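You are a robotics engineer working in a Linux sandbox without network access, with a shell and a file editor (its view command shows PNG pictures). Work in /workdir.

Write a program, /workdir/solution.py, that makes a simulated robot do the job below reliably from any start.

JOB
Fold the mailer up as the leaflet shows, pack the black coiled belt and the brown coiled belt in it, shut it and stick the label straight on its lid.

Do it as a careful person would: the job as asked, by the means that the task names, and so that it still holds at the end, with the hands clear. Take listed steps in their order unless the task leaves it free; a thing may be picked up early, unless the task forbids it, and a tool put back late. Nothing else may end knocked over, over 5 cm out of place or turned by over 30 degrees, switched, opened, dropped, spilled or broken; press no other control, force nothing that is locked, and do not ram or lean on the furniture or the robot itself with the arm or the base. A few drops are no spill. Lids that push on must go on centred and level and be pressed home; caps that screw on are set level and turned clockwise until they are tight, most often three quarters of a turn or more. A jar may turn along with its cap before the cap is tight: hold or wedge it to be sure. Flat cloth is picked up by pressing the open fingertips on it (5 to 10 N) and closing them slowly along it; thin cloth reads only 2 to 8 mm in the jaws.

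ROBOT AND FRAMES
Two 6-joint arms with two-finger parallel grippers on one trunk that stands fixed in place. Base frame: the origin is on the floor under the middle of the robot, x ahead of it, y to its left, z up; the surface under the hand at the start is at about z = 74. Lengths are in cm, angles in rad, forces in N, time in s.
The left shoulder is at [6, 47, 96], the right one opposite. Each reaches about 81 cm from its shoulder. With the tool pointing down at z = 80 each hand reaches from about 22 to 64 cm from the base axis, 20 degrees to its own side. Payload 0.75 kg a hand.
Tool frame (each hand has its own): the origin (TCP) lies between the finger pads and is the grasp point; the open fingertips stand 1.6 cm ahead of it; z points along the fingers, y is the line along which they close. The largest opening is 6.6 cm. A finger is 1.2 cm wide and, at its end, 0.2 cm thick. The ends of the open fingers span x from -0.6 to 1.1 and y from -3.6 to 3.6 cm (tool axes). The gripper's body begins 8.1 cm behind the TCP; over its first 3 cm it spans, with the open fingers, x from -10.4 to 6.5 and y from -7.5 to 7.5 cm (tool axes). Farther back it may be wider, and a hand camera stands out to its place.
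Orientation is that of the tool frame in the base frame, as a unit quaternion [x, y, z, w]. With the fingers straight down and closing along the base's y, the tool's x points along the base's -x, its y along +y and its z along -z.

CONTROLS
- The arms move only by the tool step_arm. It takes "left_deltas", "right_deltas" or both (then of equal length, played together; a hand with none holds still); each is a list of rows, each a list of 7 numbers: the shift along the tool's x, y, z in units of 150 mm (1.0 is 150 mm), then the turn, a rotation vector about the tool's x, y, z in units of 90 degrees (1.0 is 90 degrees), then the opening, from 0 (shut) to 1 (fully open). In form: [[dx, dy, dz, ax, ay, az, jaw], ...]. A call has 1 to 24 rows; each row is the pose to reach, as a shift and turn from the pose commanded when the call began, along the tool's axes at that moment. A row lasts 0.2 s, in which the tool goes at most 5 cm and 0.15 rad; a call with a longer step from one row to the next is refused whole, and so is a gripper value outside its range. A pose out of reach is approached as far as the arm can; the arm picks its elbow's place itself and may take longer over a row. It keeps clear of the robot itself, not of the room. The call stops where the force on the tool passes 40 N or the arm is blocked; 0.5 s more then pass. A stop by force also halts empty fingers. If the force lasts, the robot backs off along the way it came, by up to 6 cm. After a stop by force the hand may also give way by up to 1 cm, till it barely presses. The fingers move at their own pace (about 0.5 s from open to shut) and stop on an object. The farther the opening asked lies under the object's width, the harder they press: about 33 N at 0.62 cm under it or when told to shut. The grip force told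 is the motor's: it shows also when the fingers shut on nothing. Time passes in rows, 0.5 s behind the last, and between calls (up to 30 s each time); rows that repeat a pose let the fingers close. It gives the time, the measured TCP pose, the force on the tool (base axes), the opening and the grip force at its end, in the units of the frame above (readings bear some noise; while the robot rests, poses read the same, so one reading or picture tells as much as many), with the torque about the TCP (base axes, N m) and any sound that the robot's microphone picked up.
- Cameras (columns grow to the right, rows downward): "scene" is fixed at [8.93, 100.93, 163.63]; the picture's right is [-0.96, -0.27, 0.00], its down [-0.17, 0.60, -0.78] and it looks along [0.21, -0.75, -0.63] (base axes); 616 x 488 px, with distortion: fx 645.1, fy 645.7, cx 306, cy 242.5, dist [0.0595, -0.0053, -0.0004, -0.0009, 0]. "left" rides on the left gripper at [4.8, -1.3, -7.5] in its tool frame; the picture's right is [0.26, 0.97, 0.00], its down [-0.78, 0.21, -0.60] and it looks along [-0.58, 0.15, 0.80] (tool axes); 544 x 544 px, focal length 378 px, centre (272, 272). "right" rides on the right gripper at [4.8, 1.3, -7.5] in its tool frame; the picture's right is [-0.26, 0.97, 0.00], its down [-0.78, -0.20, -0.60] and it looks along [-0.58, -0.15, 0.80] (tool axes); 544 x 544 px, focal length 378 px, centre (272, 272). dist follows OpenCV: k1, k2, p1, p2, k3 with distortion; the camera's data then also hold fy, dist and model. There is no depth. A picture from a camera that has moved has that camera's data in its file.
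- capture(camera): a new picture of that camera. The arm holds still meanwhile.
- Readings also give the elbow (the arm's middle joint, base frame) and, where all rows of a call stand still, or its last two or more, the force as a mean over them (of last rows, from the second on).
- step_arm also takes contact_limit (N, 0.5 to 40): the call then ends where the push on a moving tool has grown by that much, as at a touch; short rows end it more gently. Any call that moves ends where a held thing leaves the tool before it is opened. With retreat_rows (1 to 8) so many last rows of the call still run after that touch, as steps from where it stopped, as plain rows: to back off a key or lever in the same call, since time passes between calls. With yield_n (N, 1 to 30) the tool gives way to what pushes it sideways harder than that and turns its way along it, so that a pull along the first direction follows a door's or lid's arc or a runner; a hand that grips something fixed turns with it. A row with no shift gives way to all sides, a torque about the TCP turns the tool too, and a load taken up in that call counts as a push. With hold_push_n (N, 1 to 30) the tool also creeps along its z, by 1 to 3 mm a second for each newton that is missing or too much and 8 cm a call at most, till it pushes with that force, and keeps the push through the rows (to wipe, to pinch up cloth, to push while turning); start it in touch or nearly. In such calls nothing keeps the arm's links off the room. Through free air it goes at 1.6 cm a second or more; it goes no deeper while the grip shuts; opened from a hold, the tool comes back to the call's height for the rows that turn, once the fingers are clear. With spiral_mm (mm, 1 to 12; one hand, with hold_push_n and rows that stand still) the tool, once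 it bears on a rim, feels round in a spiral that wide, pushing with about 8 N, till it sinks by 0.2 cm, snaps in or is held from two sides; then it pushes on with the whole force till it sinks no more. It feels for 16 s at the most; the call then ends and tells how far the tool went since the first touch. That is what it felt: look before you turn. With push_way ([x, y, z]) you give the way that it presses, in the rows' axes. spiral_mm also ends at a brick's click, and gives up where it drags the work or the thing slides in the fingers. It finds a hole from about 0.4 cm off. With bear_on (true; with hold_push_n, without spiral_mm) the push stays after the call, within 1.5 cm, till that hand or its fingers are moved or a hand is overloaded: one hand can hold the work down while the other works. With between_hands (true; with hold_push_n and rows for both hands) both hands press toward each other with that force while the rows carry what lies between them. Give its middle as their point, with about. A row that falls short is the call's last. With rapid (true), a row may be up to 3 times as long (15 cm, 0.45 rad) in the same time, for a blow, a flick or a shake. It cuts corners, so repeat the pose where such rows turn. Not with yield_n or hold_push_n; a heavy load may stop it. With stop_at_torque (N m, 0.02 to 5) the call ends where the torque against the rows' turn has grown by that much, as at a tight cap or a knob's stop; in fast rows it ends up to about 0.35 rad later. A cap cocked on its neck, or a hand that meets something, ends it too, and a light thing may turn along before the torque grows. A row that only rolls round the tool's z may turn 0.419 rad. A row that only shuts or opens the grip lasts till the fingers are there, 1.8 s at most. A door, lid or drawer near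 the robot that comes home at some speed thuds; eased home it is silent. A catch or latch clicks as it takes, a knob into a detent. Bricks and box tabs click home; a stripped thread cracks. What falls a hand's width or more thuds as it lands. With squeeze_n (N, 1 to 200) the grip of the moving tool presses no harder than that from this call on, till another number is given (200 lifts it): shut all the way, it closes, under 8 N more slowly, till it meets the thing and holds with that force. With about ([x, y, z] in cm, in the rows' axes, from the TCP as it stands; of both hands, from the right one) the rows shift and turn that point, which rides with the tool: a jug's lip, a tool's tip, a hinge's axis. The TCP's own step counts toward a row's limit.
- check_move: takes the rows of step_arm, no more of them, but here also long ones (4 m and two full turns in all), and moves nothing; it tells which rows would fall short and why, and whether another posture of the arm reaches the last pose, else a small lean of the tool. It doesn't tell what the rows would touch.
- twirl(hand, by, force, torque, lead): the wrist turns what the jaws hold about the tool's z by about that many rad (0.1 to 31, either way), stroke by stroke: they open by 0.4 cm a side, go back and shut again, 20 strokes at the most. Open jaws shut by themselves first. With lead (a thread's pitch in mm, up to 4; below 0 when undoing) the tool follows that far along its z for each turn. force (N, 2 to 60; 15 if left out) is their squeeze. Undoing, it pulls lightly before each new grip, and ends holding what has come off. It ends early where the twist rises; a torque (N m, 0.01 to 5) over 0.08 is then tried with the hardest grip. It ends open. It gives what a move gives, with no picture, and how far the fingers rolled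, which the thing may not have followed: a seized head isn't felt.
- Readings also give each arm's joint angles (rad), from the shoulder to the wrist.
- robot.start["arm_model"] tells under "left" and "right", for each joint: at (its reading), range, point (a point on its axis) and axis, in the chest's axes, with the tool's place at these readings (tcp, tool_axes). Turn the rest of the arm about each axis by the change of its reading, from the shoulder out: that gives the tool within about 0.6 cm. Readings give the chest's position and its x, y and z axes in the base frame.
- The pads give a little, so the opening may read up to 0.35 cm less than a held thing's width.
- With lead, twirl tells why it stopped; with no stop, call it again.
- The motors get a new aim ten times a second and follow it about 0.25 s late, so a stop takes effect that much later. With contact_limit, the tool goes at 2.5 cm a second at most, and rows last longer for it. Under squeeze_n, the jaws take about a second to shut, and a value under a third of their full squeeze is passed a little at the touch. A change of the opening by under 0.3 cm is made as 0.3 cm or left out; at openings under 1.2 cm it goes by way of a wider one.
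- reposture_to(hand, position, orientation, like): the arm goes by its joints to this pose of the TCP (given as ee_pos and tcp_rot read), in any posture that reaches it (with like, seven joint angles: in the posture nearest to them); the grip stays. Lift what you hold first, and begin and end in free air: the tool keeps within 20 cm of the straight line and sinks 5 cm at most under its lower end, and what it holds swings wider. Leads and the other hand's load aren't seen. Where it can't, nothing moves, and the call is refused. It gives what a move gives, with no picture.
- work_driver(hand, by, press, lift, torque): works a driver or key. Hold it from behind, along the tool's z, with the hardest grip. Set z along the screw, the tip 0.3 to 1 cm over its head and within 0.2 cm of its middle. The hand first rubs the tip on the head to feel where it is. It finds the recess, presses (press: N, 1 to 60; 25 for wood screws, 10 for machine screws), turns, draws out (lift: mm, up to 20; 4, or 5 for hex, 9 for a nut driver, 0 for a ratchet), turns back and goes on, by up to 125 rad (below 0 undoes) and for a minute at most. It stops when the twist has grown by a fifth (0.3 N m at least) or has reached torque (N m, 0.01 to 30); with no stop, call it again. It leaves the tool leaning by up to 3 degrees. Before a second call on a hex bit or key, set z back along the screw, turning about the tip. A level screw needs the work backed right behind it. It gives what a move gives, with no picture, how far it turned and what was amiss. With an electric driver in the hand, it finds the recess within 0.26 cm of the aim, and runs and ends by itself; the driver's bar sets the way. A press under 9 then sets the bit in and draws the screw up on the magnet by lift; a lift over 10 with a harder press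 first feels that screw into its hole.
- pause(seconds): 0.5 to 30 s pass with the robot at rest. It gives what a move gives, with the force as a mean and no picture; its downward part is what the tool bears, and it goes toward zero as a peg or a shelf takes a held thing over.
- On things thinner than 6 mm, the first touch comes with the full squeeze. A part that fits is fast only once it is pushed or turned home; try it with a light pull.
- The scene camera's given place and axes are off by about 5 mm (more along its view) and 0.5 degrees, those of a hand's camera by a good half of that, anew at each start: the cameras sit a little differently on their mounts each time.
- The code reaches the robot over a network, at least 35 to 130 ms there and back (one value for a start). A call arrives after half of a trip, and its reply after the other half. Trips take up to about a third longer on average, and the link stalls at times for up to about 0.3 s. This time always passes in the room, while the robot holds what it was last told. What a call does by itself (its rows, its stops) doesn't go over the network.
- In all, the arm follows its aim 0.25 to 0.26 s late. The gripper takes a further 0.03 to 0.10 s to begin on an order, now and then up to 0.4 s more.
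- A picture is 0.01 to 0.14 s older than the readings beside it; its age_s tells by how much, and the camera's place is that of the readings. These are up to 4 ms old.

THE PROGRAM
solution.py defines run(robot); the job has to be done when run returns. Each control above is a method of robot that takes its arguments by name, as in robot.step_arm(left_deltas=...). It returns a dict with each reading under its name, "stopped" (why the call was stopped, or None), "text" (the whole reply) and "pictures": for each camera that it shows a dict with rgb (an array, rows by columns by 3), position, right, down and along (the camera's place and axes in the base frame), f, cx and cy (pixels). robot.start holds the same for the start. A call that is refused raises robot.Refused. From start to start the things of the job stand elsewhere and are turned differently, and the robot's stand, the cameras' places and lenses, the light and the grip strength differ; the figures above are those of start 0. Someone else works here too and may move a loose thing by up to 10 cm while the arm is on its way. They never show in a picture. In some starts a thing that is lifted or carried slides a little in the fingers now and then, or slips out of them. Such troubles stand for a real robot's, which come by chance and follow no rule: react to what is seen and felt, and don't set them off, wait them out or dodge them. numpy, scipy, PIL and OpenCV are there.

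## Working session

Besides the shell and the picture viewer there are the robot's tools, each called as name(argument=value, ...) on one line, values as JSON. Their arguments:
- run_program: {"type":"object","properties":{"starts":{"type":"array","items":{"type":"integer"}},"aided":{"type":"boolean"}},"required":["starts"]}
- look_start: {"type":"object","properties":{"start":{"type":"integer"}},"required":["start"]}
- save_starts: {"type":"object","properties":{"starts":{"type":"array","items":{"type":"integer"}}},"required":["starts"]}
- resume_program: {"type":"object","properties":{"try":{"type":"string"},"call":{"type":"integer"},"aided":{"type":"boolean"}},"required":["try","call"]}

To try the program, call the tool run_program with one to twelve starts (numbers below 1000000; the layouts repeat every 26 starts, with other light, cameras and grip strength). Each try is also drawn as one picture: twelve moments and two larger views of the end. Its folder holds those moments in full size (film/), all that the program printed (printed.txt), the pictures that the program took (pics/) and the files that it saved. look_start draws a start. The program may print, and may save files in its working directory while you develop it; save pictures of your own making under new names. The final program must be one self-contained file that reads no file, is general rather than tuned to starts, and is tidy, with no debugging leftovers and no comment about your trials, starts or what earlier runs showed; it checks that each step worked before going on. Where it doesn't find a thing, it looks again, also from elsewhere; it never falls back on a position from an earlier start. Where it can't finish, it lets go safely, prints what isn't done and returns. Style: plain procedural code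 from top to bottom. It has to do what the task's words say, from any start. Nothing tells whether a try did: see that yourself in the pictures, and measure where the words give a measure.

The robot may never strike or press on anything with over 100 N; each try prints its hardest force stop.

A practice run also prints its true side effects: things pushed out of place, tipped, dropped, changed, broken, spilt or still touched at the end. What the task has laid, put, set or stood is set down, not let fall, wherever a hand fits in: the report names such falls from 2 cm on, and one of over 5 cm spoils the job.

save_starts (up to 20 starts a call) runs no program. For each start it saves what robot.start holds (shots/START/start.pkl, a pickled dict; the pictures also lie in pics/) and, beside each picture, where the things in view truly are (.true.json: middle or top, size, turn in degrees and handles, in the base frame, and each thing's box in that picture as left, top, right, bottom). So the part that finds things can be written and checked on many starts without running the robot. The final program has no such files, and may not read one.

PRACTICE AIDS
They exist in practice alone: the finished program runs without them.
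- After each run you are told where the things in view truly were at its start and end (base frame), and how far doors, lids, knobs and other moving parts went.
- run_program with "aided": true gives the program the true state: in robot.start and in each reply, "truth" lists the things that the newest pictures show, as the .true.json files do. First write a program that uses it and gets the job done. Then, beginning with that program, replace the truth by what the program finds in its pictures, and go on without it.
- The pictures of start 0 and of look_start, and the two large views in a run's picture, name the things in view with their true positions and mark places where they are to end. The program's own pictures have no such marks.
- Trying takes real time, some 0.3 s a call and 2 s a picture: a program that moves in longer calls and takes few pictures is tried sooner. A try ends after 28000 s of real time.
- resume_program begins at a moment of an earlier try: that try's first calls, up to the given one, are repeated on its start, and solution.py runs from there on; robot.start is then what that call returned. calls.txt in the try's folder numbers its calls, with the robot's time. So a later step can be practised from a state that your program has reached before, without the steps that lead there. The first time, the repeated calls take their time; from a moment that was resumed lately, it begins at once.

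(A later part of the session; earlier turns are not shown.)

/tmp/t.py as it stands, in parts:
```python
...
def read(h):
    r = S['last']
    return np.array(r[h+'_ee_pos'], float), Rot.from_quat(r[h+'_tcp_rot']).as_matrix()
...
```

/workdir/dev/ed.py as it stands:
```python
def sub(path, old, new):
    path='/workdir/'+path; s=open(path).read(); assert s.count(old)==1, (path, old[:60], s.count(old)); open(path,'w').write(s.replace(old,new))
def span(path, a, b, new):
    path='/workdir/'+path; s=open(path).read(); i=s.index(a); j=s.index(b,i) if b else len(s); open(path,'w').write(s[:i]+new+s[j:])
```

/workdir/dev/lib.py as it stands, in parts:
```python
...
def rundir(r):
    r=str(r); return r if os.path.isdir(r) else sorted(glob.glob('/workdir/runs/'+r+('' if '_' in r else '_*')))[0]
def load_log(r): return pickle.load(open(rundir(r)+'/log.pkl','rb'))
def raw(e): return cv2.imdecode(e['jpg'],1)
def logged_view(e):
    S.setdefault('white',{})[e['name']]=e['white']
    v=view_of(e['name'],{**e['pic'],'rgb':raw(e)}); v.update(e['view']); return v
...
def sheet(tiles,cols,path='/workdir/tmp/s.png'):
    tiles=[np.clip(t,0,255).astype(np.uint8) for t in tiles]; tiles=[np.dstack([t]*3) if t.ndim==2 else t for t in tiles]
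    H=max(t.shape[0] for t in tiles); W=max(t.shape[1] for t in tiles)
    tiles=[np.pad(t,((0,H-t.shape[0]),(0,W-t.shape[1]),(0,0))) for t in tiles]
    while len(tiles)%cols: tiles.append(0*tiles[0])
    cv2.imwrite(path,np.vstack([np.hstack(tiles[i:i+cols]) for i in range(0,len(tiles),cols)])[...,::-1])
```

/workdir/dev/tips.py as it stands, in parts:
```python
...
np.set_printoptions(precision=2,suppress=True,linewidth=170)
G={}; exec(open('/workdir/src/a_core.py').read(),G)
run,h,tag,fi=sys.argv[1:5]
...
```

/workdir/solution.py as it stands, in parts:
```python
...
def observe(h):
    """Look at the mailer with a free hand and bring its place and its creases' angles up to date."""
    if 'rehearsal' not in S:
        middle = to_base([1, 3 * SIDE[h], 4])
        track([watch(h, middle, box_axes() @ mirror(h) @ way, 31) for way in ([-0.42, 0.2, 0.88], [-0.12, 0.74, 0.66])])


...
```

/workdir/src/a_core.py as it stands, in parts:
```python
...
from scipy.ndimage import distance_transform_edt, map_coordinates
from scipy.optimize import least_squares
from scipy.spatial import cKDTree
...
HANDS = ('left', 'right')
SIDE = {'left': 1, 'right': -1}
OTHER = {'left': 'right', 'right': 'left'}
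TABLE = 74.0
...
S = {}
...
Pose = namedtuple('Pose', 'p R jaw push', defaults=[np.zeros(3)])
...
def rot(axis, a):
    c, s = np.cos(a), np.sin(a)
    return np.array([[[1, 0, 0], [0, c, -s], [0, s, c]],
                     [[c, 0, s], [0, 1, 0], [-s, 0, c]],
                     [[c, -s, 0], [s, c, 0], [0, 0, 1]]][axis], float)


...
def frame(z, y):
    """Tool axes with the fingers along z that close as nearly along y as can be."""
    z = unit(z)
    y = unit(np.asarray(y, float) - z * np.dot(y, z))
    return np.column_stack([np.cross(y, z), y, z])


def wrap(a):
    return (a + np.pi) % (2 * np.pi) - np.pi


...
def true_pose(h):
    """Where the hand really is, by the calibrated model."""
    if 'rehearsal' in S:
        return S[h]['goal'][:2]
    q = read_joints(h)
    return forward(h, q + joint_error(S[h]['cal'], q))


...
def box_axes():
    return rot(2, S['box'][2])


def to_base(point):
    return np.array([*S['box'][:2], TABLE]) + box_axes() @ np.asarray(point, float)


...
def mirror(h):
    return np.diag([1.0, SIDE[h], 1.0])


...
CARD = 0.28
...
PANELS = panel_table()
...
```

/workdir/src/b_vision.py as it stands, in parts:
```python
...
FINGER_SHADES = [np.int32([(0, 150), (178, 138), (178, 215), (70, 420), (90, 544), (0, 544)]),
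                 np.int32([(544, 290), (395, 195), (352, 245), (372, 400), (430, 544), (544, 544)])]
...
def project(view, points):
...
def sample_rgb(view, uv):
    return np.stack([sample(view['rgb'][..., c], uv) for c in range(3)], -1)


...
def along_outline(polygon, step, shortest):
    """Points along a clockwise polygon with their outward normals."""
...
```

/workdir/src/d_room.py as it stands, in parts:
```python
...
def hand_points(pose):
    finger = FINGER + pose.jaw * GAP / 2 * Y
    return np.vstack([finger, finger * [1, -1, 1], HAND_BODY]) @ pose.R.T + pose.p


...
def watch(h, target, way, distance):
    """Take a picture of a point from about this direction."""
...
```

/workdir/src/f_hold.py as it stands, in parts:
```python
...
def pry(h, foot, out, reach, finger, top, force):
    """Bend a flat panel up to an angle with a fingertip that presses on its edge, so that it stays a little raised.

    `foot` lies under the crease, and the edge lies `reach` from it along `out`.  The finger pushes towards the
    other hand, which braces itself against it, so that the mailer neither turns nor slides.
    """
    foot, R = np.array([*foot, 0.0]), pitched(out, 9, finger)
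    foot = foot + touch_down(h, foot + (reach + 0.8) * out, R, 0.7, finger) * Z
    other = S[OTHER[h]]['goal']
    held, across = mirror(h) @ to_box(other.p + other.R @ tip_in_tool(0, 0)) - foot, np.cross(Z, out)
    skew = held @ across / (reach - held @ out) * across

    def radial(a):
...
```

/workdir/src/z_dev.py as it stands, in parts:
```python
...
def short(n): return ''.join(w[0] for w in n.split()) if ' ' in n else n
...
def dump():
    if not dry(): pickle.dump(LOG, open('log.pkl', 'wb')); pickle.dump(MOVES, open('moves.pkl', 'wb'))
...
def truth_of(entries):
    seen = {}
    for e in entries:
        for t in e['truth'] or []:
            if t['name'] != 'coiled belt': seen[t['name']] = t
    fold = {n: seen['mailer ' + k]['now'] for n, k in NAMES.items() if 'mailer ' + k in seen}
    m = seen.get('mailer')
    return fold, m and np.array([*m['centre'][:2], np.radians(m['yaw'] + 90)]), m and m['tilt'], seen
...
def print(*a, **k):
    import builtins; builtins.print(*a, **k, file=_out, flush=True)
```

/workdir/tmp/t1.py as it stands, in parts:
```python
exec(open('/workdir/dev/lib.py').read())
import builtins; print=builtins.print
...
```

```bash
cd /workdir && cat > src/e_track.py <<'E'
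# ---------------------------------------------------------------- following the mailer
# A state is a row of numbers: the mailer's place, its creases' angles, and a small shift of each picture.

CREASES = list(PANELS)[1:]
ANGLES = slice(3, 3 + len(CREASES))
CORNERS = [np.array([(x, y, CARD / 2) for x, y in panel[3]]) for panel in PANELS.values()]
LIMITS = {'front': (0, 120), 'back': (0, 120), 'lid': (-25, 93), 'tuck': (-10, 125), 'ear': (-45, 125),
          'wing': (-15, 130), 'outer': (0, 93), 'top': (0, 100), 'inner': (0, 110)}


def blank_chart():
    """For each square mm of the flat blank, the number of the panel that it belongs to."""
    chart = np.full((600, 600), -1, np.int32)
    for k, corners in enumerate(CORNERS):
        cv2.fillPoly(chart, [np.int32(10 * corners[:, 1::-1] + 300.5)], k)
    return chart


def charted(points):
    cells = np.clip(10 * points[..., :2] + 300.5, 0, 599).astype(np.int32)
    return CHART[cells[..., 0], cells[..., 1]]


def panel_edges():
    """Points along all panels' edges: the point, its outward normal, its panel, and the panel across a crease."""
    found = []
    for k, (corners, (parent, crease, way, _)) in enumerate(zip(CORNERS, PANELS.values())):
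        clockwise = cv2.contourArea(np.float32(corners[:, :2]), True) < 0
        for point, out in zip(*along_outline(corners[::1 if clockwise else -1, :2], 0.7, 0.6)):
            beyond = charted(point + 0.15 * out)
            if parent and abs(point @ way - crease) < 0.01:
                found.append((point - CARD / 2 * Z, out, k, list(PANELS).index(parent)))
            elif beyond < 0 or PANELS[list(PANELS)[beyond]][0] != list(PANELS)[k]:
                found.append((point - CARD / 2 * Z, out, k, k))
    return [np.array(column) for column in zip(*found)]


CHART = blank_chart()
EDGE, EDGE_OUT, EDGE_PANEL, EDGE_ACROSS = panel_edges()


def panel_frames(states):
    """For each state, every panel's turn and shift from the flat blank to the base frame."""
    frames = {'floor': (Rotation.from_rotvec(states[:, 2:3] * Z).as_matrix(),
                        np.c_[states[:, :2], np.full(len(states), TABLE)])}
    for name, angles in zip(CREASES, states[:, ANGLES].T):
        parent, crease, way, _ = PANELS[name]
        (R, t), hinge = frames[parent], crease * way + CARD / 2 * Z
        turned = R @ Rotation.from_rotvec(np.radians(angles)[:, None] * [way[1], -way[0], 0]).as_matrix()
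        frames[name] = turned, t + (R - turned) @ hinge
    return [np.stack(part, 1) for part in zip(*frames.values())]


def read_card(view):
    """Add to a picture where it shows card (1) or background (-1), and how sharp its edges are in each direction."""
    grey, white = view['grey'], np.percentile(view['grey'], 90)
    share = view['warm'] / (grey + 0.06 * white)
    card = np.clip((share - 0.13) / 0.12, 0, 1)
    hands = cv2.fillPoly(np.zeros(grey.shape, np.uint8), FINGER_SHADES, 1)[:, ::SIDE[view['name']]].copy()
    others = view['other hand'][(view['other hand'] - view['place']) @ view['axes'][:, 2] > 4]
    for u, v in np.int32(project(view, others)):
        cv2.circle(hands, (int(u), int(v)), 14, 1, -1)
    bare = (1 - card) * np.clip(grey / white * 8 - 1.8, 0, 1) * (1 - hands)
    unknown = cv2.morphologyEx(np.uint8(card + bare < 0.5), cv2.MORPH_OPEN, np.ones((7, 7)))
    known = 1 - cv2.dilate(unknown, np.ones((9, 9)))
    slopes = [np.array(np.gradient(image))[::-1] for image in (np.log(grey + 0.1 * white), 1.5 * np.minimum(share, 0.4))]
    tensor = sum(np.dstack([gx * gx, 2 * gx * gy, gy * gy]) for gx, gy in slopes)
    strength = tensor[..., 0] + tensor[..., 2]
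    tensor *= (known * cv2.dilate(card, np.ones((5, 5))) / (strength + SOFT ** 2))[..., None]
    view['card'] = cv2.resize(np.float32(card - bare), None, fx=0.25, fy=0.25, interpolation=cv2.INTER_AREA)
    view['edges'] = {blur: cv2.GaussianBlur(np.float32(np.dstack([tensor * np.hypot(1, blur / 2), known])), (0, 0), blur)
                     for blur in (5, 2.5, 1)}


SOFT, BASE, AREA = 0.035, 0.33, 0.04


def outline_score(view, frames, shifts):
    """How much card, less background, the panels cover in a picture."""
    R, t = frames
    polygons = [np.int32(np.clip(4 * (project(view, corners @ R[:, k].transpose(0, 2, 1) + t[:, k, None])
                                      + shifts[:, None] - 1.5), -1e4, 1e4)) for k, corners in enumerate(CORNERS)]
    scores = []
    for state in zip(*polygons):
        mask = np.zeros(view['card'].shape, np.float32)
        for polygon in state:
            cv2.fillConvexPoly(mask, polygon, 1, shift=4)
        scores.append(np.vdot(mask, view['card']))
    return np.array(scores)


def edge_weights(view, frames):
    """How much the lower and the upper border of each edge point should show in a picture."""
    R, t = frames
    points = np.einsum('knij,nj->kni', R[:, EDGE_PANEL], EDGE) + t[:, EDGE_PANEL]
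    eyes = np.einsum('kpji,kpj->kpi', R, view['place'] - t)
    length, hidden = np.linalg.norm(points - view['place'], axis=2), False
    for k in range(len(PANELS)):
        eye = eyes[:, k, None].astype(np.float32)
        rays = (points - view['place']).astype(np.float32) @ R[:, k].astype(np.float32)
        reach = (CARD / 2 - eye[..., 2]) / (rays[..., 2] + 1e-6)
        hidden |= (reach > 0) & (reach < 1 - 0.3 / length) & (charted(eye + reach[..., None] * rays) == k)
    above = eyes[..., 2] > CARD / 2
    end_on = ((eyes[:, EDGE_PANEL] - EDGE) * EDGE_OUT).sum(2) > 0
    faces = np.stack([~above[:, EDGE_PANEL] | end_on, above[:, EDGE_PANEL] | end_on], 1)
    bent_by = 1 - (R[:, EDGE_PANEL, :, 2] * R[:, EDGE_ACROSS, :, 2]).sum(2)
    shows = np.where(EDGE_PANEL == EDGE_ACROSS, 1, np.minimum(2 * bent_by, 1) * ~(above[:, EDGE_PANEL] & above[:, EDGE_ACROSS]))
    return faces * (shows * ~hidden / faces.sum(1))[:, None]


def edge_pixels(view, frames, shifts):
    """The pixels of the edge points' two borders, and the edges' normals in the picture."""
    R, t = frames[0][:, EDGE_PANEL], frames[1][:, EDGE_PANEL]
    points = np.einsum('knij,nj->kni', R, EDGE) + t
    pixels = np.stack([project(view, points + side * CARD / 2 * R[..., 2]) for side in (-1, 1)], 1)
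    along = project(view, points + 0.1 * np.einsum('knij,nj->kni', R, np.cross(EDGE_OUT, Z))) - pixels.mean(1)
    return pixels + shifts[:, None, None], along[..., ::-1] * [1, -1] / (np.linalg.norm(along, axis=2, keepdims=True) + 1e-6)


def edge_score(view, frames, shifts, weights, blur):
    """How many of the edges that should show in a picture do so, less those that do not."""
    pixels, n = edge_pixels(view, frames, shifts)
    found = cv2.remap(view['edges'][blur], np.float32(pixels.reshape(len(pixels), -1, 2)), None, cv2.INTER_LINEAR)
    found, (nx, ny) = found.reshape(len(pixels), 2, -1, 4), np.moveaxis(n, 2, 0)[:, :, None]
    across = found[..., 0] * nx * nx + found[..., 1] * nx * ny + found[..., 2] * ny * ny
    return (weights * (np.tanh(across) - BASE * found[..., 3])).sum((1, 2))


def fit_mailer(views, expected):
    """The state that best explains some pictures and is not needlessly far from the expected one."""
    scale = np.r_[0.3, 0.3, 0.02, [4] * len(CREASES), [3] * 2 * len(views)]
    low, high = (np.r_[[-np.inf * s] * 3, [LIMITS[name.split()[-1]][k] for name in CREASES], [-12 * s] * 2 * len(views)]
                 for k, s in enumerate((1, -1)))

    def shifts(states):
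        return states[:, ANGLES.stop:].reshape(len(states), -1, 2).transpose(1, 0, 2)

    def surprise(states):
        off = ((states - expected) / scale) ** 2
        return 0.1 * np.log1p(off[:, :3].sum(1)) + 0.8 * np.log1p(off[:, ANGLES] / 2).sum(1) + off[:, ANGLES.stop:].sum(1)

    def score(states, blur=None):
        frames, total = panel_frames(states), -surprise(states)
        for view, shift in zip(views, shifts(states)):
            total += AREA * outline_score(view, frames, shift)
            if blur:
                total += edge_score(view, frames, shift, edge_weights(view, frames), blur)
        return total

    def scan(state, columns, values, blur=None):
        states = np.tile(state, (len(values) + 1, 1))
        states[1:, columns] = values
        states = np.clip(states, low, high)
        return states[score(states, blur).argmax()]

    def polish(state, blur):
        weights = [edge_weights(view, panel_frames(state[None])) for view in views]
        nudges = 0.06 * blur * np.vstack([np.zeros(len(state)), np.eye(len(state)), -np.eye(len(state))])

        def loss(x):
            states = (x + nudges) * scale
            frames = panel_frames(states)
            losses = surprise(states) - sum(edge_score(view, frames, shift, weight, blur)
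                                            for view, shift, weight in zip(views, shifts(states), weights))
            return losses[0], (losses[1:len(x) + 1] - losses[len(x) + 1:]) / (0.12 * blur)
        bounds = np.clip(state / scale + np.array([[-blur], [blur]]), low / scale, high / scale).T
        return scale * minimize(loss, state / scale, jac=True, bounds=bounds, options=dict(maxfun=14)).x

    state = np.clip(expected, low, high)
    for n, size in ((6, 2.0), (3, 0.7), (2, 0.25)):
        grid = np.mgrid[-n:n + 1, -n:n + 1, -3:4].reshape(3, -1).T * [1, 1, 0.06] * size
        state = scan(state, [0, 1, 2], state[:3] + grid)
    state = polish(polish(state, 5), 2.5)
    for _ in range(3):
        before = state
        for h in HANDS:
            state = scan(state, 3 + CREASES.index(h + ' outer') + np.arange(3), SIDE_SHAPES, 5)
        for k in range(ANGLES.start, ANGLES.stop):
            state = scan(state, [k], np.arange(low[k], high[k], 4)[:, None], 2.5)
        state = polish(state, 2.5)
        if abs(state - before)[ANGLES].max() < 5:
            break
    state = polish(state, 1)
    return state, score(state[None], 1)[0]


SIDE_SHAPES = np.array([(0, top, inner) for top in (0, 15, 30, 45) for inner in (0, 12, 25)]
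                       + [(outer, top, inner) for outer in range(15, 61, 9) for top in range(15, 61, 15) for inner in (12, 35, 60)]
                       + [(90, 90, 90)])


def track(views):
    """Bring the mailer's place and its creases' angles up to date."""
    for view in views:
        read_card(view)
    state, score = fit_mailer(views, np.r_[S['box'], [S['fold'][name] for name in CREASES], np.zeros(2 * len(views))])
    S['box'], S['fold'] = state[:3], {**S['fold'], **dict(zip(CREASES, state[ANGLES]))}
    return state, score


def observe(h):
    """Look at the mailer with a free hand and bring its place and its creases' angles up to date."""
    if 'rehearsal' not in S:
        middle = to_base([1, 3 * SIDE[h], 4])
        track([watch(h, middle, box_axes() @ mirror(h) @ way, 31) for way in ([-0.42, 0.2, 0.88], [-0.12, 0.74, 0.66])])


E
python3 - <<'E'
import sys; sys.path.insert(0,'/workdir/dev')
from ed import *
sub('src/a_core.py','from scipy.optimize import least_squares','from scipy.optimize import least_squares, minimize')
E
cat > dev/mkdata.py <<'E'
"""collect observation groups with truth into tmp/groups/*.pkl"""
exec(open('/workdir/dev/lib.py').read())
import builtins; print=builtins.print
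os.makedirs('/workdir/tmp/groups',exist_ok=True); n=0
for r in sys.argv[1:]:
  for d in sorted(glob.glob('/workdir/runs/'+r+'*')):
    if not os.path.exists(d+'/log.pkl'): continue
    L=load_log(d); groups={}
    for e in L:
        if 'group' in e: groups.setdefault(e['group'],[]).append(e)
    for g,es in groups.items():
        if not os.path.exists(d+'/s%d.pkl'%g): continue
        st=pickle.load(open(d+'/s%d.pkl'%g,'rb')); f,b,tilt,seen=truth_of(es)
        if b is not None: b=b+st['gauge']; b[2]=es[0]['box'][2]+wrap(b[2]-es[0]['box'][2])
        pickle.dump(dict(es=es,fold=f,box=b,tilt=tilt,seen=seen,locked=st['locked']),open('/workdir/tmp/groups/%s_%04d.pkl'%(os.path.basename(d).replace('_start','-'),g),'wb')); n+=1
print(n)
E
python3 dev/mkdata.py 079 080
cat > dev/tr.py <<'E'
exec(open('/workdir/dev/lib.py').read())
import builtins; print=builtins.print
cv2.setNumThreads(1)
def load_group(name):
    G=pickle.load(open('/workdir/tmp/groups/%s.pkl'%name,'rb')); V=[]
    for e in G['es']:
        v=logged_view(e); p,R,j=e['hands'][OTHER[e['name']]]; v['other hand']=hand_points(Pose(p,R,j)); V.append(v)
    e=G['es'][0]; G['exp']=np.r_[e['box'],[e['fold'][n] for n in CREASES],np.zeros(2*len(V))]
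    G['true']=np.r_[e['box'] if G['box'] is None else G['box'],[G['fold'].get(n,np.nan) for n in CREASES],np.zeros(2*len(V))]
    return G,V
def overlay(v,state,i,scale=1.0,img=None):
    im=cv2.resize(np.clip(v['rgb']*1.3 if img is None else img,0,255).astype(np.uint8),None,fx=scale,fy=scale); fr=panel_frames(state[None])
    w=edge_weights(v,fr)[0]; px,_=edge_pixels(v,fr,state[None,19+2*i:21+2*i])
    for s in (0,1):
        for (u,vv),ww in zip(px[0,s],w[s]):
            if ww>0.1 and abs(u)<2000 and abs(vv)<2000: cv2.circle(im,(int((u+.5)*scale*16-8),int((vv+.5)*scale*16-8)),14,(0,255,0) if s else (0,120,255),-1,cv2.LINE_AA,4)
    return im
def run_group(name):
    G,V=load_group(name); t=time.time()
    for v in V: read_card(v)
    st,sc=fit_mailer(V,G['exp']); return dict(name=name,state=st,score=sc,true=G['true'],exp=G['exp'],time=time.time()-t,tag=G['es'][0]['tag'],tilt=G['tilt'])
def line(r,thr=6):
    d=r['state']-r['true']
    return '%s %s sc %.0f box %s sh %s %s'%(r['name'],r['tag'][-22:],r['score'],np.round(d[:3]*[1,1,57.3],1),np.round(r['state'][19:]).astype(int),' '.join('%s %.0f/%.0f/%.0f'%(short(n),r['state'][3+k],r['true'][3+k],r['exp'][3+k]) for k,n in enumerate(CREASES) if abs(d[3+k])>thr))
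E
cat > tmp/t5.py <<'E'
exec(open('/workdir/dev/tr.py').read())
print(len(EDGE))
T=[]
for name in ['079-116_0226','079-116_0270']:
    G,V=load_group(name); r=run_group(name); print(line(r),r['time'])
    for i,v in enumerate(V):
        read_card(v); T.append(overlay(v,r['state'],i))
    e=V[1]['edges'][1]; T.append(np.dstack([(e[...,0]+e[...,2])*200,cv2.resize(V[1]['card'],(544,544))*50+60,(1-e[...,3])*200]))
sheet(T,3)
E
python3 tmp/t5.py
```

```text
447Traceback (most recent call last):
  File "/workdir/dev/mkdata.py", line 13, in <module>
    st=pickle.load(open(d+'/s%d.pkl'%g,'rb')); f,b,tilt,seen=truth_of(es)
EOFError: Ran out of input
Traceback (most recent call last):
  File "/workdir/tmp/t5.py", line 5, in <module>
    G,V=load_group(name); r=run_group(name); print(line(r),r['time'])
        ~~~~~~~~~~^^^^^^
  File "<string>", line 5, in load_group
FileNotFoundError: [Errno 2] No such file or directory: '/workdir/tmp/groups/079-116_0226.pkl'
```

View /workdir/tmp/s.png

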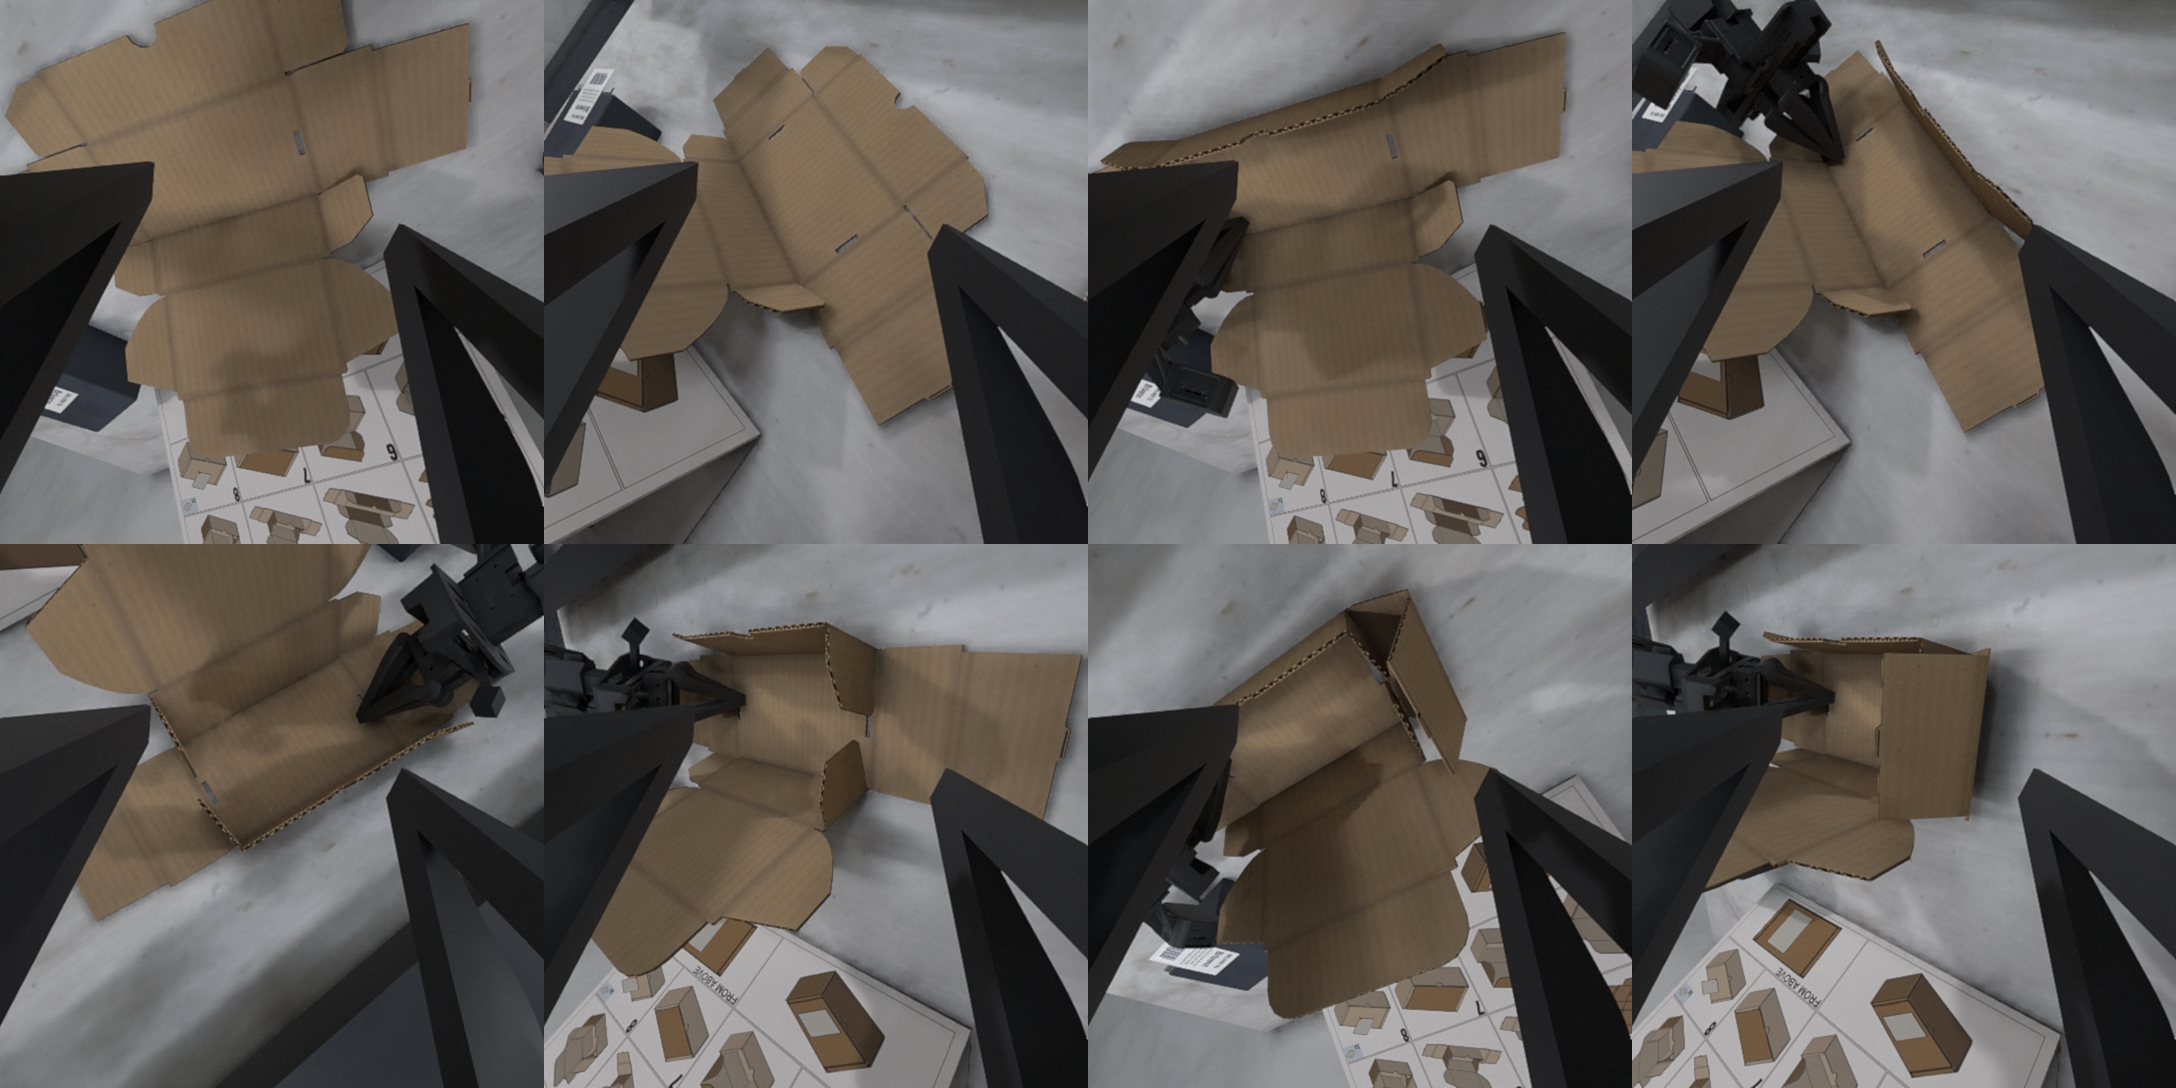

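```bash
cd /workdir && sed -i "s|if not os.path.exists(d+'/s%d.pkl'%g): continue|if not os.path.exists(d+'/s%d.pkl'%g) or os.path.getsize(d+'/s%d.pkl'%g)==0: continue|" dev/mkdata.py && python3 dev/mkdata.py 079 080 && python3 tmp/t5.py
```

```text
395
447Traceback (most recent call last):
  File "/workdir/tmp/t5.py", line 5, in <module>
    G,V=load_group(name); r=run_group(name); print(line(r),r['time'])
                            ~~~~~~~~~^^^^^^
  File "<string>", line 21, in run_group
  File "/workdir/src/e_track.py", line 173, in fit_mailer
    state = polish(polish(state, 5), 2.5)
                   ~~~~~~^^^^^^^^^^
  File "/workdir/src/e_track.py", line 167, in polish
    return scale * minimize(loss, state / scale, jac=True, bounds=bounds, options=dict(maxfun=14)).x
                   ~~~~~~~~^^^^^^^^^^^^^^^^^^^^^^^^^^^^^^^^^^^^^^^^^^^^^^^^^^^^^^^^^^^^^^^^^^^^^^^
    res = _minimize_lbfgsb(fun, x0, args, jac, bounds,
                           callback=callback, **options)
    sf = _prepare_scalar_function(fun, x0, jac=jac, args=args, epsilon=eps,
                                  bounds=bounds,
                                  finite_diff_rel_step=finite_diff_rel_step,
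                                  workers=workers)
    sf = ScalarFunction(fun, x0, args, grad, hess,
                        finite_diff_rel_step, bounds, epsilon=epsilon,
                        workers=workers)
    self._update_fun()
    ~~~~~~~~~~~~~~~~^^
    fx = self._wrapped_fun(self.x)
    fx = self.f(np.copy(x), *self.args)
    self._compute_if_needed(x, *args)
    ~~~~~~~~~~~~~~~~~~~~~~~^^^^^^^^^^
    fg = self.fun(x, *args)
  File "/workdir/src/e_track.py", line 163, in loss
    losses = surprise(states) - sum(edge_score(view, frames, shift, weight, blur)
                                ~~~^^^^^^^^^^^^^^^^^^^^^^^^^^^^^^^^^^^^^^^^^^^^^^
                                    for view, shift, weight in zip(views, shifts(states), weights))
                                    ^^^^^^^^^^^^^^^^^^^^^^^^^^^^^^^^^^^^^^^^^^^^^^^^^^^^^^^^^^^^^^^
  File "/workdir/src/e_track.py", line 163, in <genexpr>
    losses = surprise(states) - sum(edge_score(view, frames, shift, weight, blur)
                                    ~~~~~~~~~~^^^^^^^^^^^^^^^^^^^^^^^^^^^^^^^^^^^
  File "/workdir/src/e_track.py", line 126, in edge_score
    return (weights * (np.tanh(across) - BASE * found[..., 3])).sum((1, 2))
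            ~~~~~~~~^~~~~~~~~~~~~~~~~~~~~~~~~~~~~~~~~~~~~~~~~~
ValueError: operands could not be broadcast together with shapes (447,2,447) (47,2,447) 
```

```bash
cd /workdir && python3 - <<'E'
import sys; sys.path.insert(0,'/workdir/dev')
from ed import *
sub('src/e_track.py','(R[:, EDGE_PANEL, :, 2] * R[:, EDGE_ACROSS, :, 2])','(R[..., 2][:, EDGE_PANEL] * R[..., 2][:, EDGE_ACROSS])')
E
export OMP_NUM_THREADS=1 OPENBLAS_NUM_THREADS=1; python3 tmp/t5.py 2>&1 | tail -5
```

```text
447
079-116_0226 build_side sc 498 box [-0.2 -0.1  0.7] sh [ 1  0 -1  0]  2.4742770195007324
079-116_0270 build_side sc 398 box [-0.2 -0.3  0.9] sh [ 1 -1 -1 -1]  3.3270187377929688
```

View /workdir/tmp/s.png

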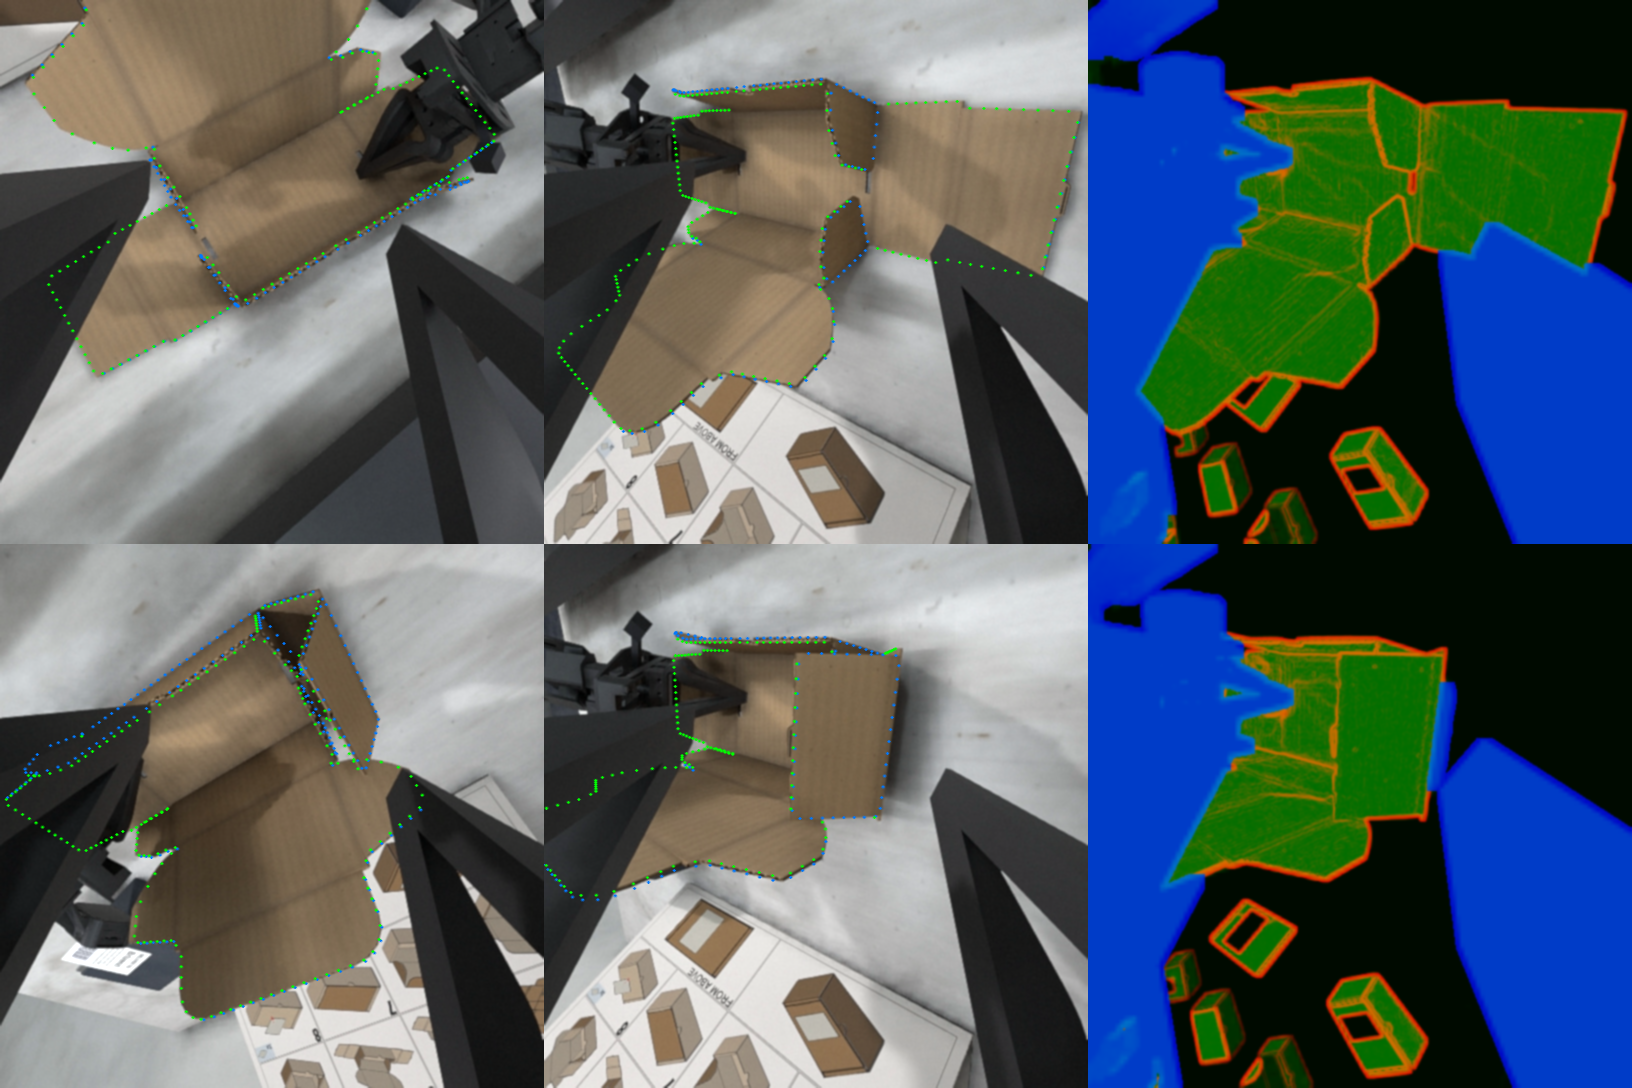

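```bash
cd /workdir && cat > dev/trall.py <<'E'
exec(open('/workdir/dev/tr.py').read())
from multiprocessing import Pool
names=sorted(os.path.basename(f)[:-4] for p in sys.argv[2:] or [''] for f in glob.glob('/workdir/tmp/groups/%s*.pkl'%p))
with Pool(2) as p: R=p.map(run_group,names,4)
pickle.dump(R,open('/workdir/tmp/%s.pkl'%sys.argv[1],'wb'))
E
cat > dev/trstat.py <<'E'
exec(open('/workdir/dev/tr.py').read())
R=pickle.load(open('/workdir/tmp/%s.pkl'%sys.argv[1],'rb')); thr=float(sys.argv[2]) if len(sys.argv)>2 else 12
D=np.array([r['state']-r['true'] for r in R]); D[:,2]*=57.3
print(len(R),'time',np.mean([r['time'] for r in R]),'box mean',D[:,:3].mean(0),'rms',np.sqrt((D[:,:3]**2).mean(0)),'p95',np.percentile(abs(D[:,:3]),95,0),'shift',np.std(np.array([r['state'][19:23] for r in R])))
for k,n in enumerate(CREASES):
    d=D[:,3+k]; d=d[~np.isnan(d)]; print('%s n%d %.1f/%.1f >8:%d'%(short(n),len(d),np.median(d),np.percentile(abs(d),90),(abs(d)>8).sum()),end=' | ')
print()
bad=[r for r,d in zip(R,D) if np.nanmax(abs(d[3:19]))>thr or abs(d[:2]).max()>0.8 or abs(d[2])>3]
print(len(bad))
for r in bad[:int(sys.argv[3]) if len(sys.argv)>3 else 30]: print(line(r,thr))
E
export OMP_NUM_THREADS=1 OPENBLAS_NUM_THREADS=1; time python3 dev/trall.py r1 2>&1 | tail -3; python3 dev/trstat.py r1 12 36
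```

```text
Still running in the background as job /tmp/bash_jobs.1000/b82744d0c524 (pid 12232).
```

```bash
cat /tmp/bash_jobs.1000/b82744d0c524/stdout | cut -c1-190
```

```text
395 time 3.149214790440813 box mean [-0.02  0.05 -0.06] rms [0.12 0.16 0.51] p95 [0.23 0.31 0.95] shift 0.9311830339866008
front n386 0.5/1.1 >8:2 | back n378 0.3/1.3 >8:1 | lid n387 -0.6/1.6 >8:1 | tuck n325 0.4/2.3 >8:6 | lfe n302 0.4/5.5 >8:20 | lbe n304 0.6/6.5 >8:15 | lw n371 -0.1/1.6 >8:7 | lo n249 0.1/1.9
48
079-116_0302 build_side sc 489 box [-0.1 -0.1  0.3] sh [ 0 -1 -1 -1] lbe -45/89/89
079-121_0298 build_side sc 475 box [-0.1  0.1 -0.4] sh [ 1  0 -1  1] lbe -45/89/89
079-121_0413 fold_lid_flaps sc 340 box [ 0.2  0.1 -1.1] sh [-2  0 -1  0] li 100/87/87
079-121_0425 make_room_to_finish sc 360 box [ 0.1 -0.  -0. ] sh [0 1 0 0] li 100/87/87
079-126_0315 build_side/take_over sc 513 box [-0.1 -0.  -0.3] sh [ 1  0 -2  0] lbe -45/89/88
080-106_0352 build_side sc 346 box [ 0.1 -0.1 -0.6] sh [0 0 1 0] li 100/84/102
080-106_0371 build_side sc 455 box [-0.2  0.  -0.3] sh [ 0 -2  1  0] lbe -45/89/89
080-106_0478 build_side/take_over sc 389 box [ 0.   0.1 -0.9] sh [ 1  0  1 -1] ri 59/16/76
080-111_0290 build_side/take_over sc 508 box [0.  0.1 0.5] sh [ 1  0 -1  1] lbe 73/89/88
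080-111_0339 build_side sc 467 box [0.4 0.3 0.3] sh [ 1  1 -1  2] ri 19/6/15
080-111_0353 build_side sc 459 box [0.4 0.3 1. ] sh [ 1  1 -1  2] ri 25/6/90
080-111_0362 back_off sc 343 box [ 0.3 -0.   1. ] sh [0 1 0 0] ri 89/6/6
080-111_0369 build_side/take_over sc 431 box [0.3 0.1 0.6] sh [-1 -1  0  3] ri 21/6/6
080-111_0382 build_side sc 465 box [0.4 0.3 1. ] sh [1 0 0 1] ri 24/6/90
080-111_0391 back_off sc 341 box [ 0.3 -0.   0.7] sh [-1  1  0 -1] ri 89/6/6
080-111_0398 build_side/take_over sc 429 box [0.3 0.1 0.8] sh [ 0 -2  1  3] ri 22/6/6
080-111_0411 build_side sc 468 box [0.4 0.3 1.1] sh [1 0 0 2] ri 24/6/90
080-111_0420 back_off sc 341 box [ 0.2 -0.1  0.1] sh [0 1 0 0] ri 89/6/6
080-111_0427 build_side/take_over sc 433 box [0.2 0.1 1.3] sh [ 0 -2  1  3] ri 22/6/6
080-111_0440 build_side sc 463 box [0.4 0.2 1.2] sh [2 0 0 2] ri 22/6/90
080-111_0449 back_off sc 338 box [ 0.3 -0.1  0.3] sh [ 0  1 -1  0] ri 89/6/6
080-114_0348 build_side/take_over sc 497 box [0.  0.1 0.1] sh [ 2 -1 -1  0] lbe -45/89/88
080-114_0449 back_off sc 358 box [-0.1 -0.1  0.6] sh [0 1 0 1] li 98/86/86
080-114_0506 ld_lid_flaps/take_over sc 350 box [-0.1 -0.2  0.3] sh [-1  3 -1  0] rfe 84/66/84 ro 92/2/90 rt 91/-0/90 ri 90/1/90
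080-114_0518 fold_lid_flaps sc 300 box [ 0.1 -0.8 -1.5] sh [-6  3 -5  1] lw -15/-1/96
080-114_0527 back_off sc 366 box [-0.1 -0.   0. ] sh [ 0  1 -1 -1] li 99/86/86
080-114_0628 shut_lid/shut_mailer sc 263 box [-0.   0.1 -0.3] sh [ 2 -1 -2  1] rfe 89/33/89
080-114_0672 shut_lid/shut_mailer sc 197 box [ 0.1  0.  -0. ] sh [1 0 0 0] back 72/91/91 lid 45/7/36 tuck 22/67/67
080-114_0714 shut_lid/shut_mailer sc 223 box [0.6 0.1 0.7] sh [-1  2  1 -4] rbe 87/64/87
080-117_0160 stand_front_wall sc 518 box [-0.  -0.1 -0.5] sh [ 0 -2  0 -1] rbe -24/0/0
080-117_0318 build_side/take_over sc 508 box [-0.1  0.1  0. ] sh [ 1  1 -2  1] lbe -45/90/88
080-117_0528 stick_label sc 264 box [-0.1  0.2 -0.5] sh [-1  1  0  1] rfe 103/89/89
080-117_0541 stick_label/lay_label sc 178 box [-0.1 -0.2 -0.7] sh [-1  0  1  0] tuck 60/88/88
080-122_0470 shut_lid/shut_mailer sc 253 box [-0.2 -0.1 -0.5] sh [ 1  0 -1  0] rt 83/95/86
080-122_0498 shut_lid/shut_mailer sc 183 box [ 0.2 -0.1  0. ] sh [-2 -3 -3 -1] lw 116/93/94
080-122_0504 stick_label sc 295 box [ 0.   0.  -0.7] sh [-2 -1  1 -2] rw 120/99/99
```

```bash
cd /workdir && python3 - <<'E'
import sys; sys.path.insert(0,'/workdir/dev')
from ed import *
p='src/e_track.py'
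span(p,"LIMITS = {","def blank_chart",'''LIMITS = {'front': (0, 120), 'back': (0, 120), 'lid': (-25, 93), 'tuck': (-10, 125), 'ear': (-55, 125),
          'wing': (-15, 130), 'outer': (0, 93), 'top': (0, 100), 'inner': (0, 110)}
SIDE_SHAPES = np.array([(0, top, inner) for top in (0, 15, 30, 45) for inner in (0, 12, 25)] + [(90, 90, 90)]
                       + [(outer, top, inner) for outer in range(15, 70, 9) for top in range(15, 61, 15)
                          for inner in (12, 35, 60)])
LID_SHAPES = np.array([(lid, tuck) for lid in range(0, 91, 6) for tuck in (0, 25, 50, 68, 88)])


def limits(name):
    """The angles that a crease can have; a locked side holds its ears and the long walls."""
    first, *_, last = name.split()[0], name.split()[-1]
    if first in S['locked'] and last != 'wing':
        return 89.5, 90
    return (84, 93) if S['locked'] and name in ('front', 'back') else LIMITS[last]


''')
span(p,"SIDE_SHAPES = np.array([(0, top, inner) for top in (0, 15, 30, 45) for inner in (0, 12, 25)]\n","def track(views)","")
sub(p,"first, *_, last = name.split()[0], name.split()[-1]","first, last = name.split()[0], name.split()[-1]")
sub(p,"[LIMITS[name.split()[-1]][k] for name in CREASES]","[limits(name)[k] for name in CREASES]")
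sub(p,"""    length, hidden = np.linalg.norm(points - view['place'], axis=2), False
""","""    hidden = False
""")
sub(p,"hidden |= (reach > 0) & (reach < 1 - 0.3 / length) & (charted(eye + reach[..., None] * rays) == k)",
"""hidden |= ((reach > 0) & (reach < 0.999) & (EDGE_PANEL != k) & (EDGE_ACROSS != k)
                   & (charted(eye + reach[..., None] * rays) == k))""")
sub(p,"""        states = np.clip(states, low, high)
""","""        states = np.unique(np.clip(states, low, high), axis=0)
""")
sub(p,"""        for h in HANDS:
            state = scan(state, 3 + CREASES.index(h + ' outer') + np.arange(3), SIDE_SHAPES, 5)
""","""        for name, shapes in (('lid', LID_SHAPES), ('left outer', SIDE_SHAPES), ('right outer', SIDE_SHAPES)):
            state = scan(state, 3 + CREASES.index(name) + np.arange(shapes.shape[1]), shapes, 5)
""")
sub('dev/tr.py',"    e=G['es'][0]; G['exp']","    S['locked']=G['locked']; e=G['es'][0]; G['exp']")
sub('dev/trstat.py',"end=' | ')","end='\\n' if k%6==5 else ' | ')")
E
python3 dev/mkdata.py 073 074 075 076 077 078
export OMP_NUM_THREADS=1 OPENBLAS_NUM_THREADS=1; nohup python3 dev/trall.py r2 > tmp/r2.log 2>&1 &
cd /workdir; cat > tmp/t6.py <<'E'
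exec(open('/workdir/dev/lib.py').read())
import builtins; print=builtins.print
T=[];B=[]
for r in sorted(glob.glob('runs/080_*')+glob.glob('runs/079_*')):
    for e in load_log(r):
        if 'belt' in e:
            t=[t for t in e['truth'] or [] if t['name']=='coiled belt' and np.linalg.norm(t['centre'][:2]-e['belt'])<3]
            B.append((r,e,t[0] if t else None))
pickle.dump(B,open('tmp/belts.pkl','wb')); print(len(B),sum(t is None for _,_,t in B))
for r,e,t in B[::5][:24]:
    if t is None: continue
    v=logged_view(e); g=np.mgrid[-50:51,-50:51].transpose(1,2,0)*0.09
    P=np.dstack([g@rot(2,np.radians(t['yaw']))[:2,:2].T+t['centre'][:2],np.full(g.shape[:2],TABLE+1.8)])
    T.append(cv2.resize(sample_rgb(v,project(v,P))*1.4,None,fx=1.6,fy=1.6))
sheet(T,8)
E
python3 tmp/t6.py
```

```text
146
77 0
```

View /workdir/tmp/s.png

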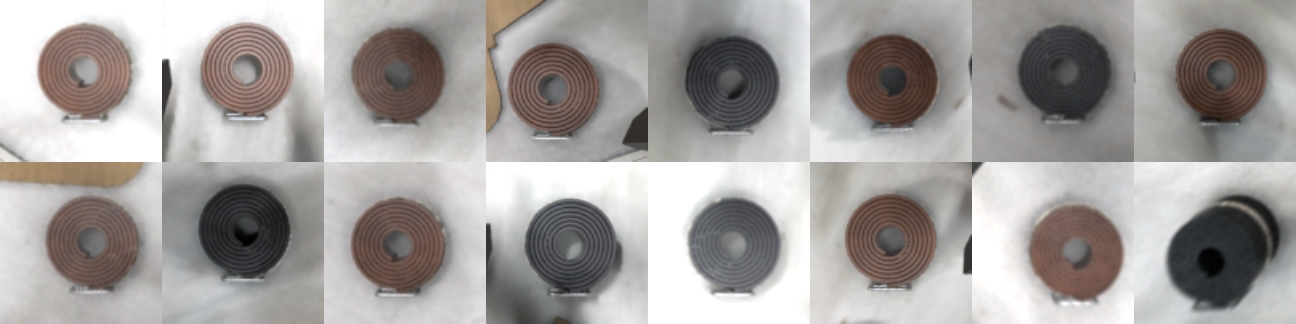

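```bash
cd /workdir; cat > tmp/t7.py <<'E'
exec(open('/workdir/dev/lib.py').read())
import builtins; print=builtins.print
T=[]
for r in ('080_start117','080_start127'):
    L=load_log(r); i=[k for k,e in enumerate(L) if 'label' in e][0]
    print([(e['name'],e['tag'][-12:]) for e in L[i:]])
    for k in (i,i+2,i+3,i+4): T.append(cv2.resize(raw(L[k]),(420,420)))
    for e in L[i+2:i+3]:
        t=[t for t in e['truth'] if t['name']=='label']; print(t)
sheet(T,4)
E
python3 tmp/t7.py; grep -h "  label" runs/080_start1{17,22,23,25,27}/out.txt
```

```text
[('right', 'l/peel_label'), ('right', 'l/peel_label'), ('left', 'el/lay_label'), ('left', 'el/lay_label'), ('left', 'stick_label'), ('left', 'stick_label')]
[{'name': 'label', 'centre': [41.7, 5.1, 84.9], 'size': [6.0, 8.0, 0.0], 'yaw': -72.0, 'tilt': 36, 'foot_top_z': [82.6, 87.2]}]
[('right', 'l/peel_label'), ('right', 'l/peel_label'), ('left', 'el/lay_label'), ('left', 'el/lay_label'), ('left', 'stick_label'), ('left', 'stick_label')]
[{'name': 'label', 'centre': [43.8, 6.1, 84.9], 'size': [6.0, 8.0, 0.0], 'yaw': -68.0, 'tilt': 35, 'foot_top_z': [82.6, 87.1]}]
    label [ 0.3  -1.99 10.9 ] 0 36 [82.6, 87.2]
    label [-0.08 -2.5   6.  ] 0 3 [79.8, 80.2]
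    label [-0.26 -2.14 11.  ] 0 35 [82.8, 87.3]
    label [-0.68 -2.58  6.  ] 0 3 [79.8, 80.2]
    label [-0.04 -2.06 10.5 ] 1 35 [82.3, 86.8]
    label [-0.53 -2.34  6.  ] 0 3 [79.8, 80.2]
    label [ 0.23 -1.91 11.1 ] 0 35 [82.9, 87.4]
    label [-0.2  -2.49  6.  ] 0 3 [79.8, 80.2]
    label [ 0.37 -2.3  10.8 ] 0 35 [82.6, 87.1]
    label [-0.02 -2.47  6.  ] -1 3 [79.8, 80.2]
```

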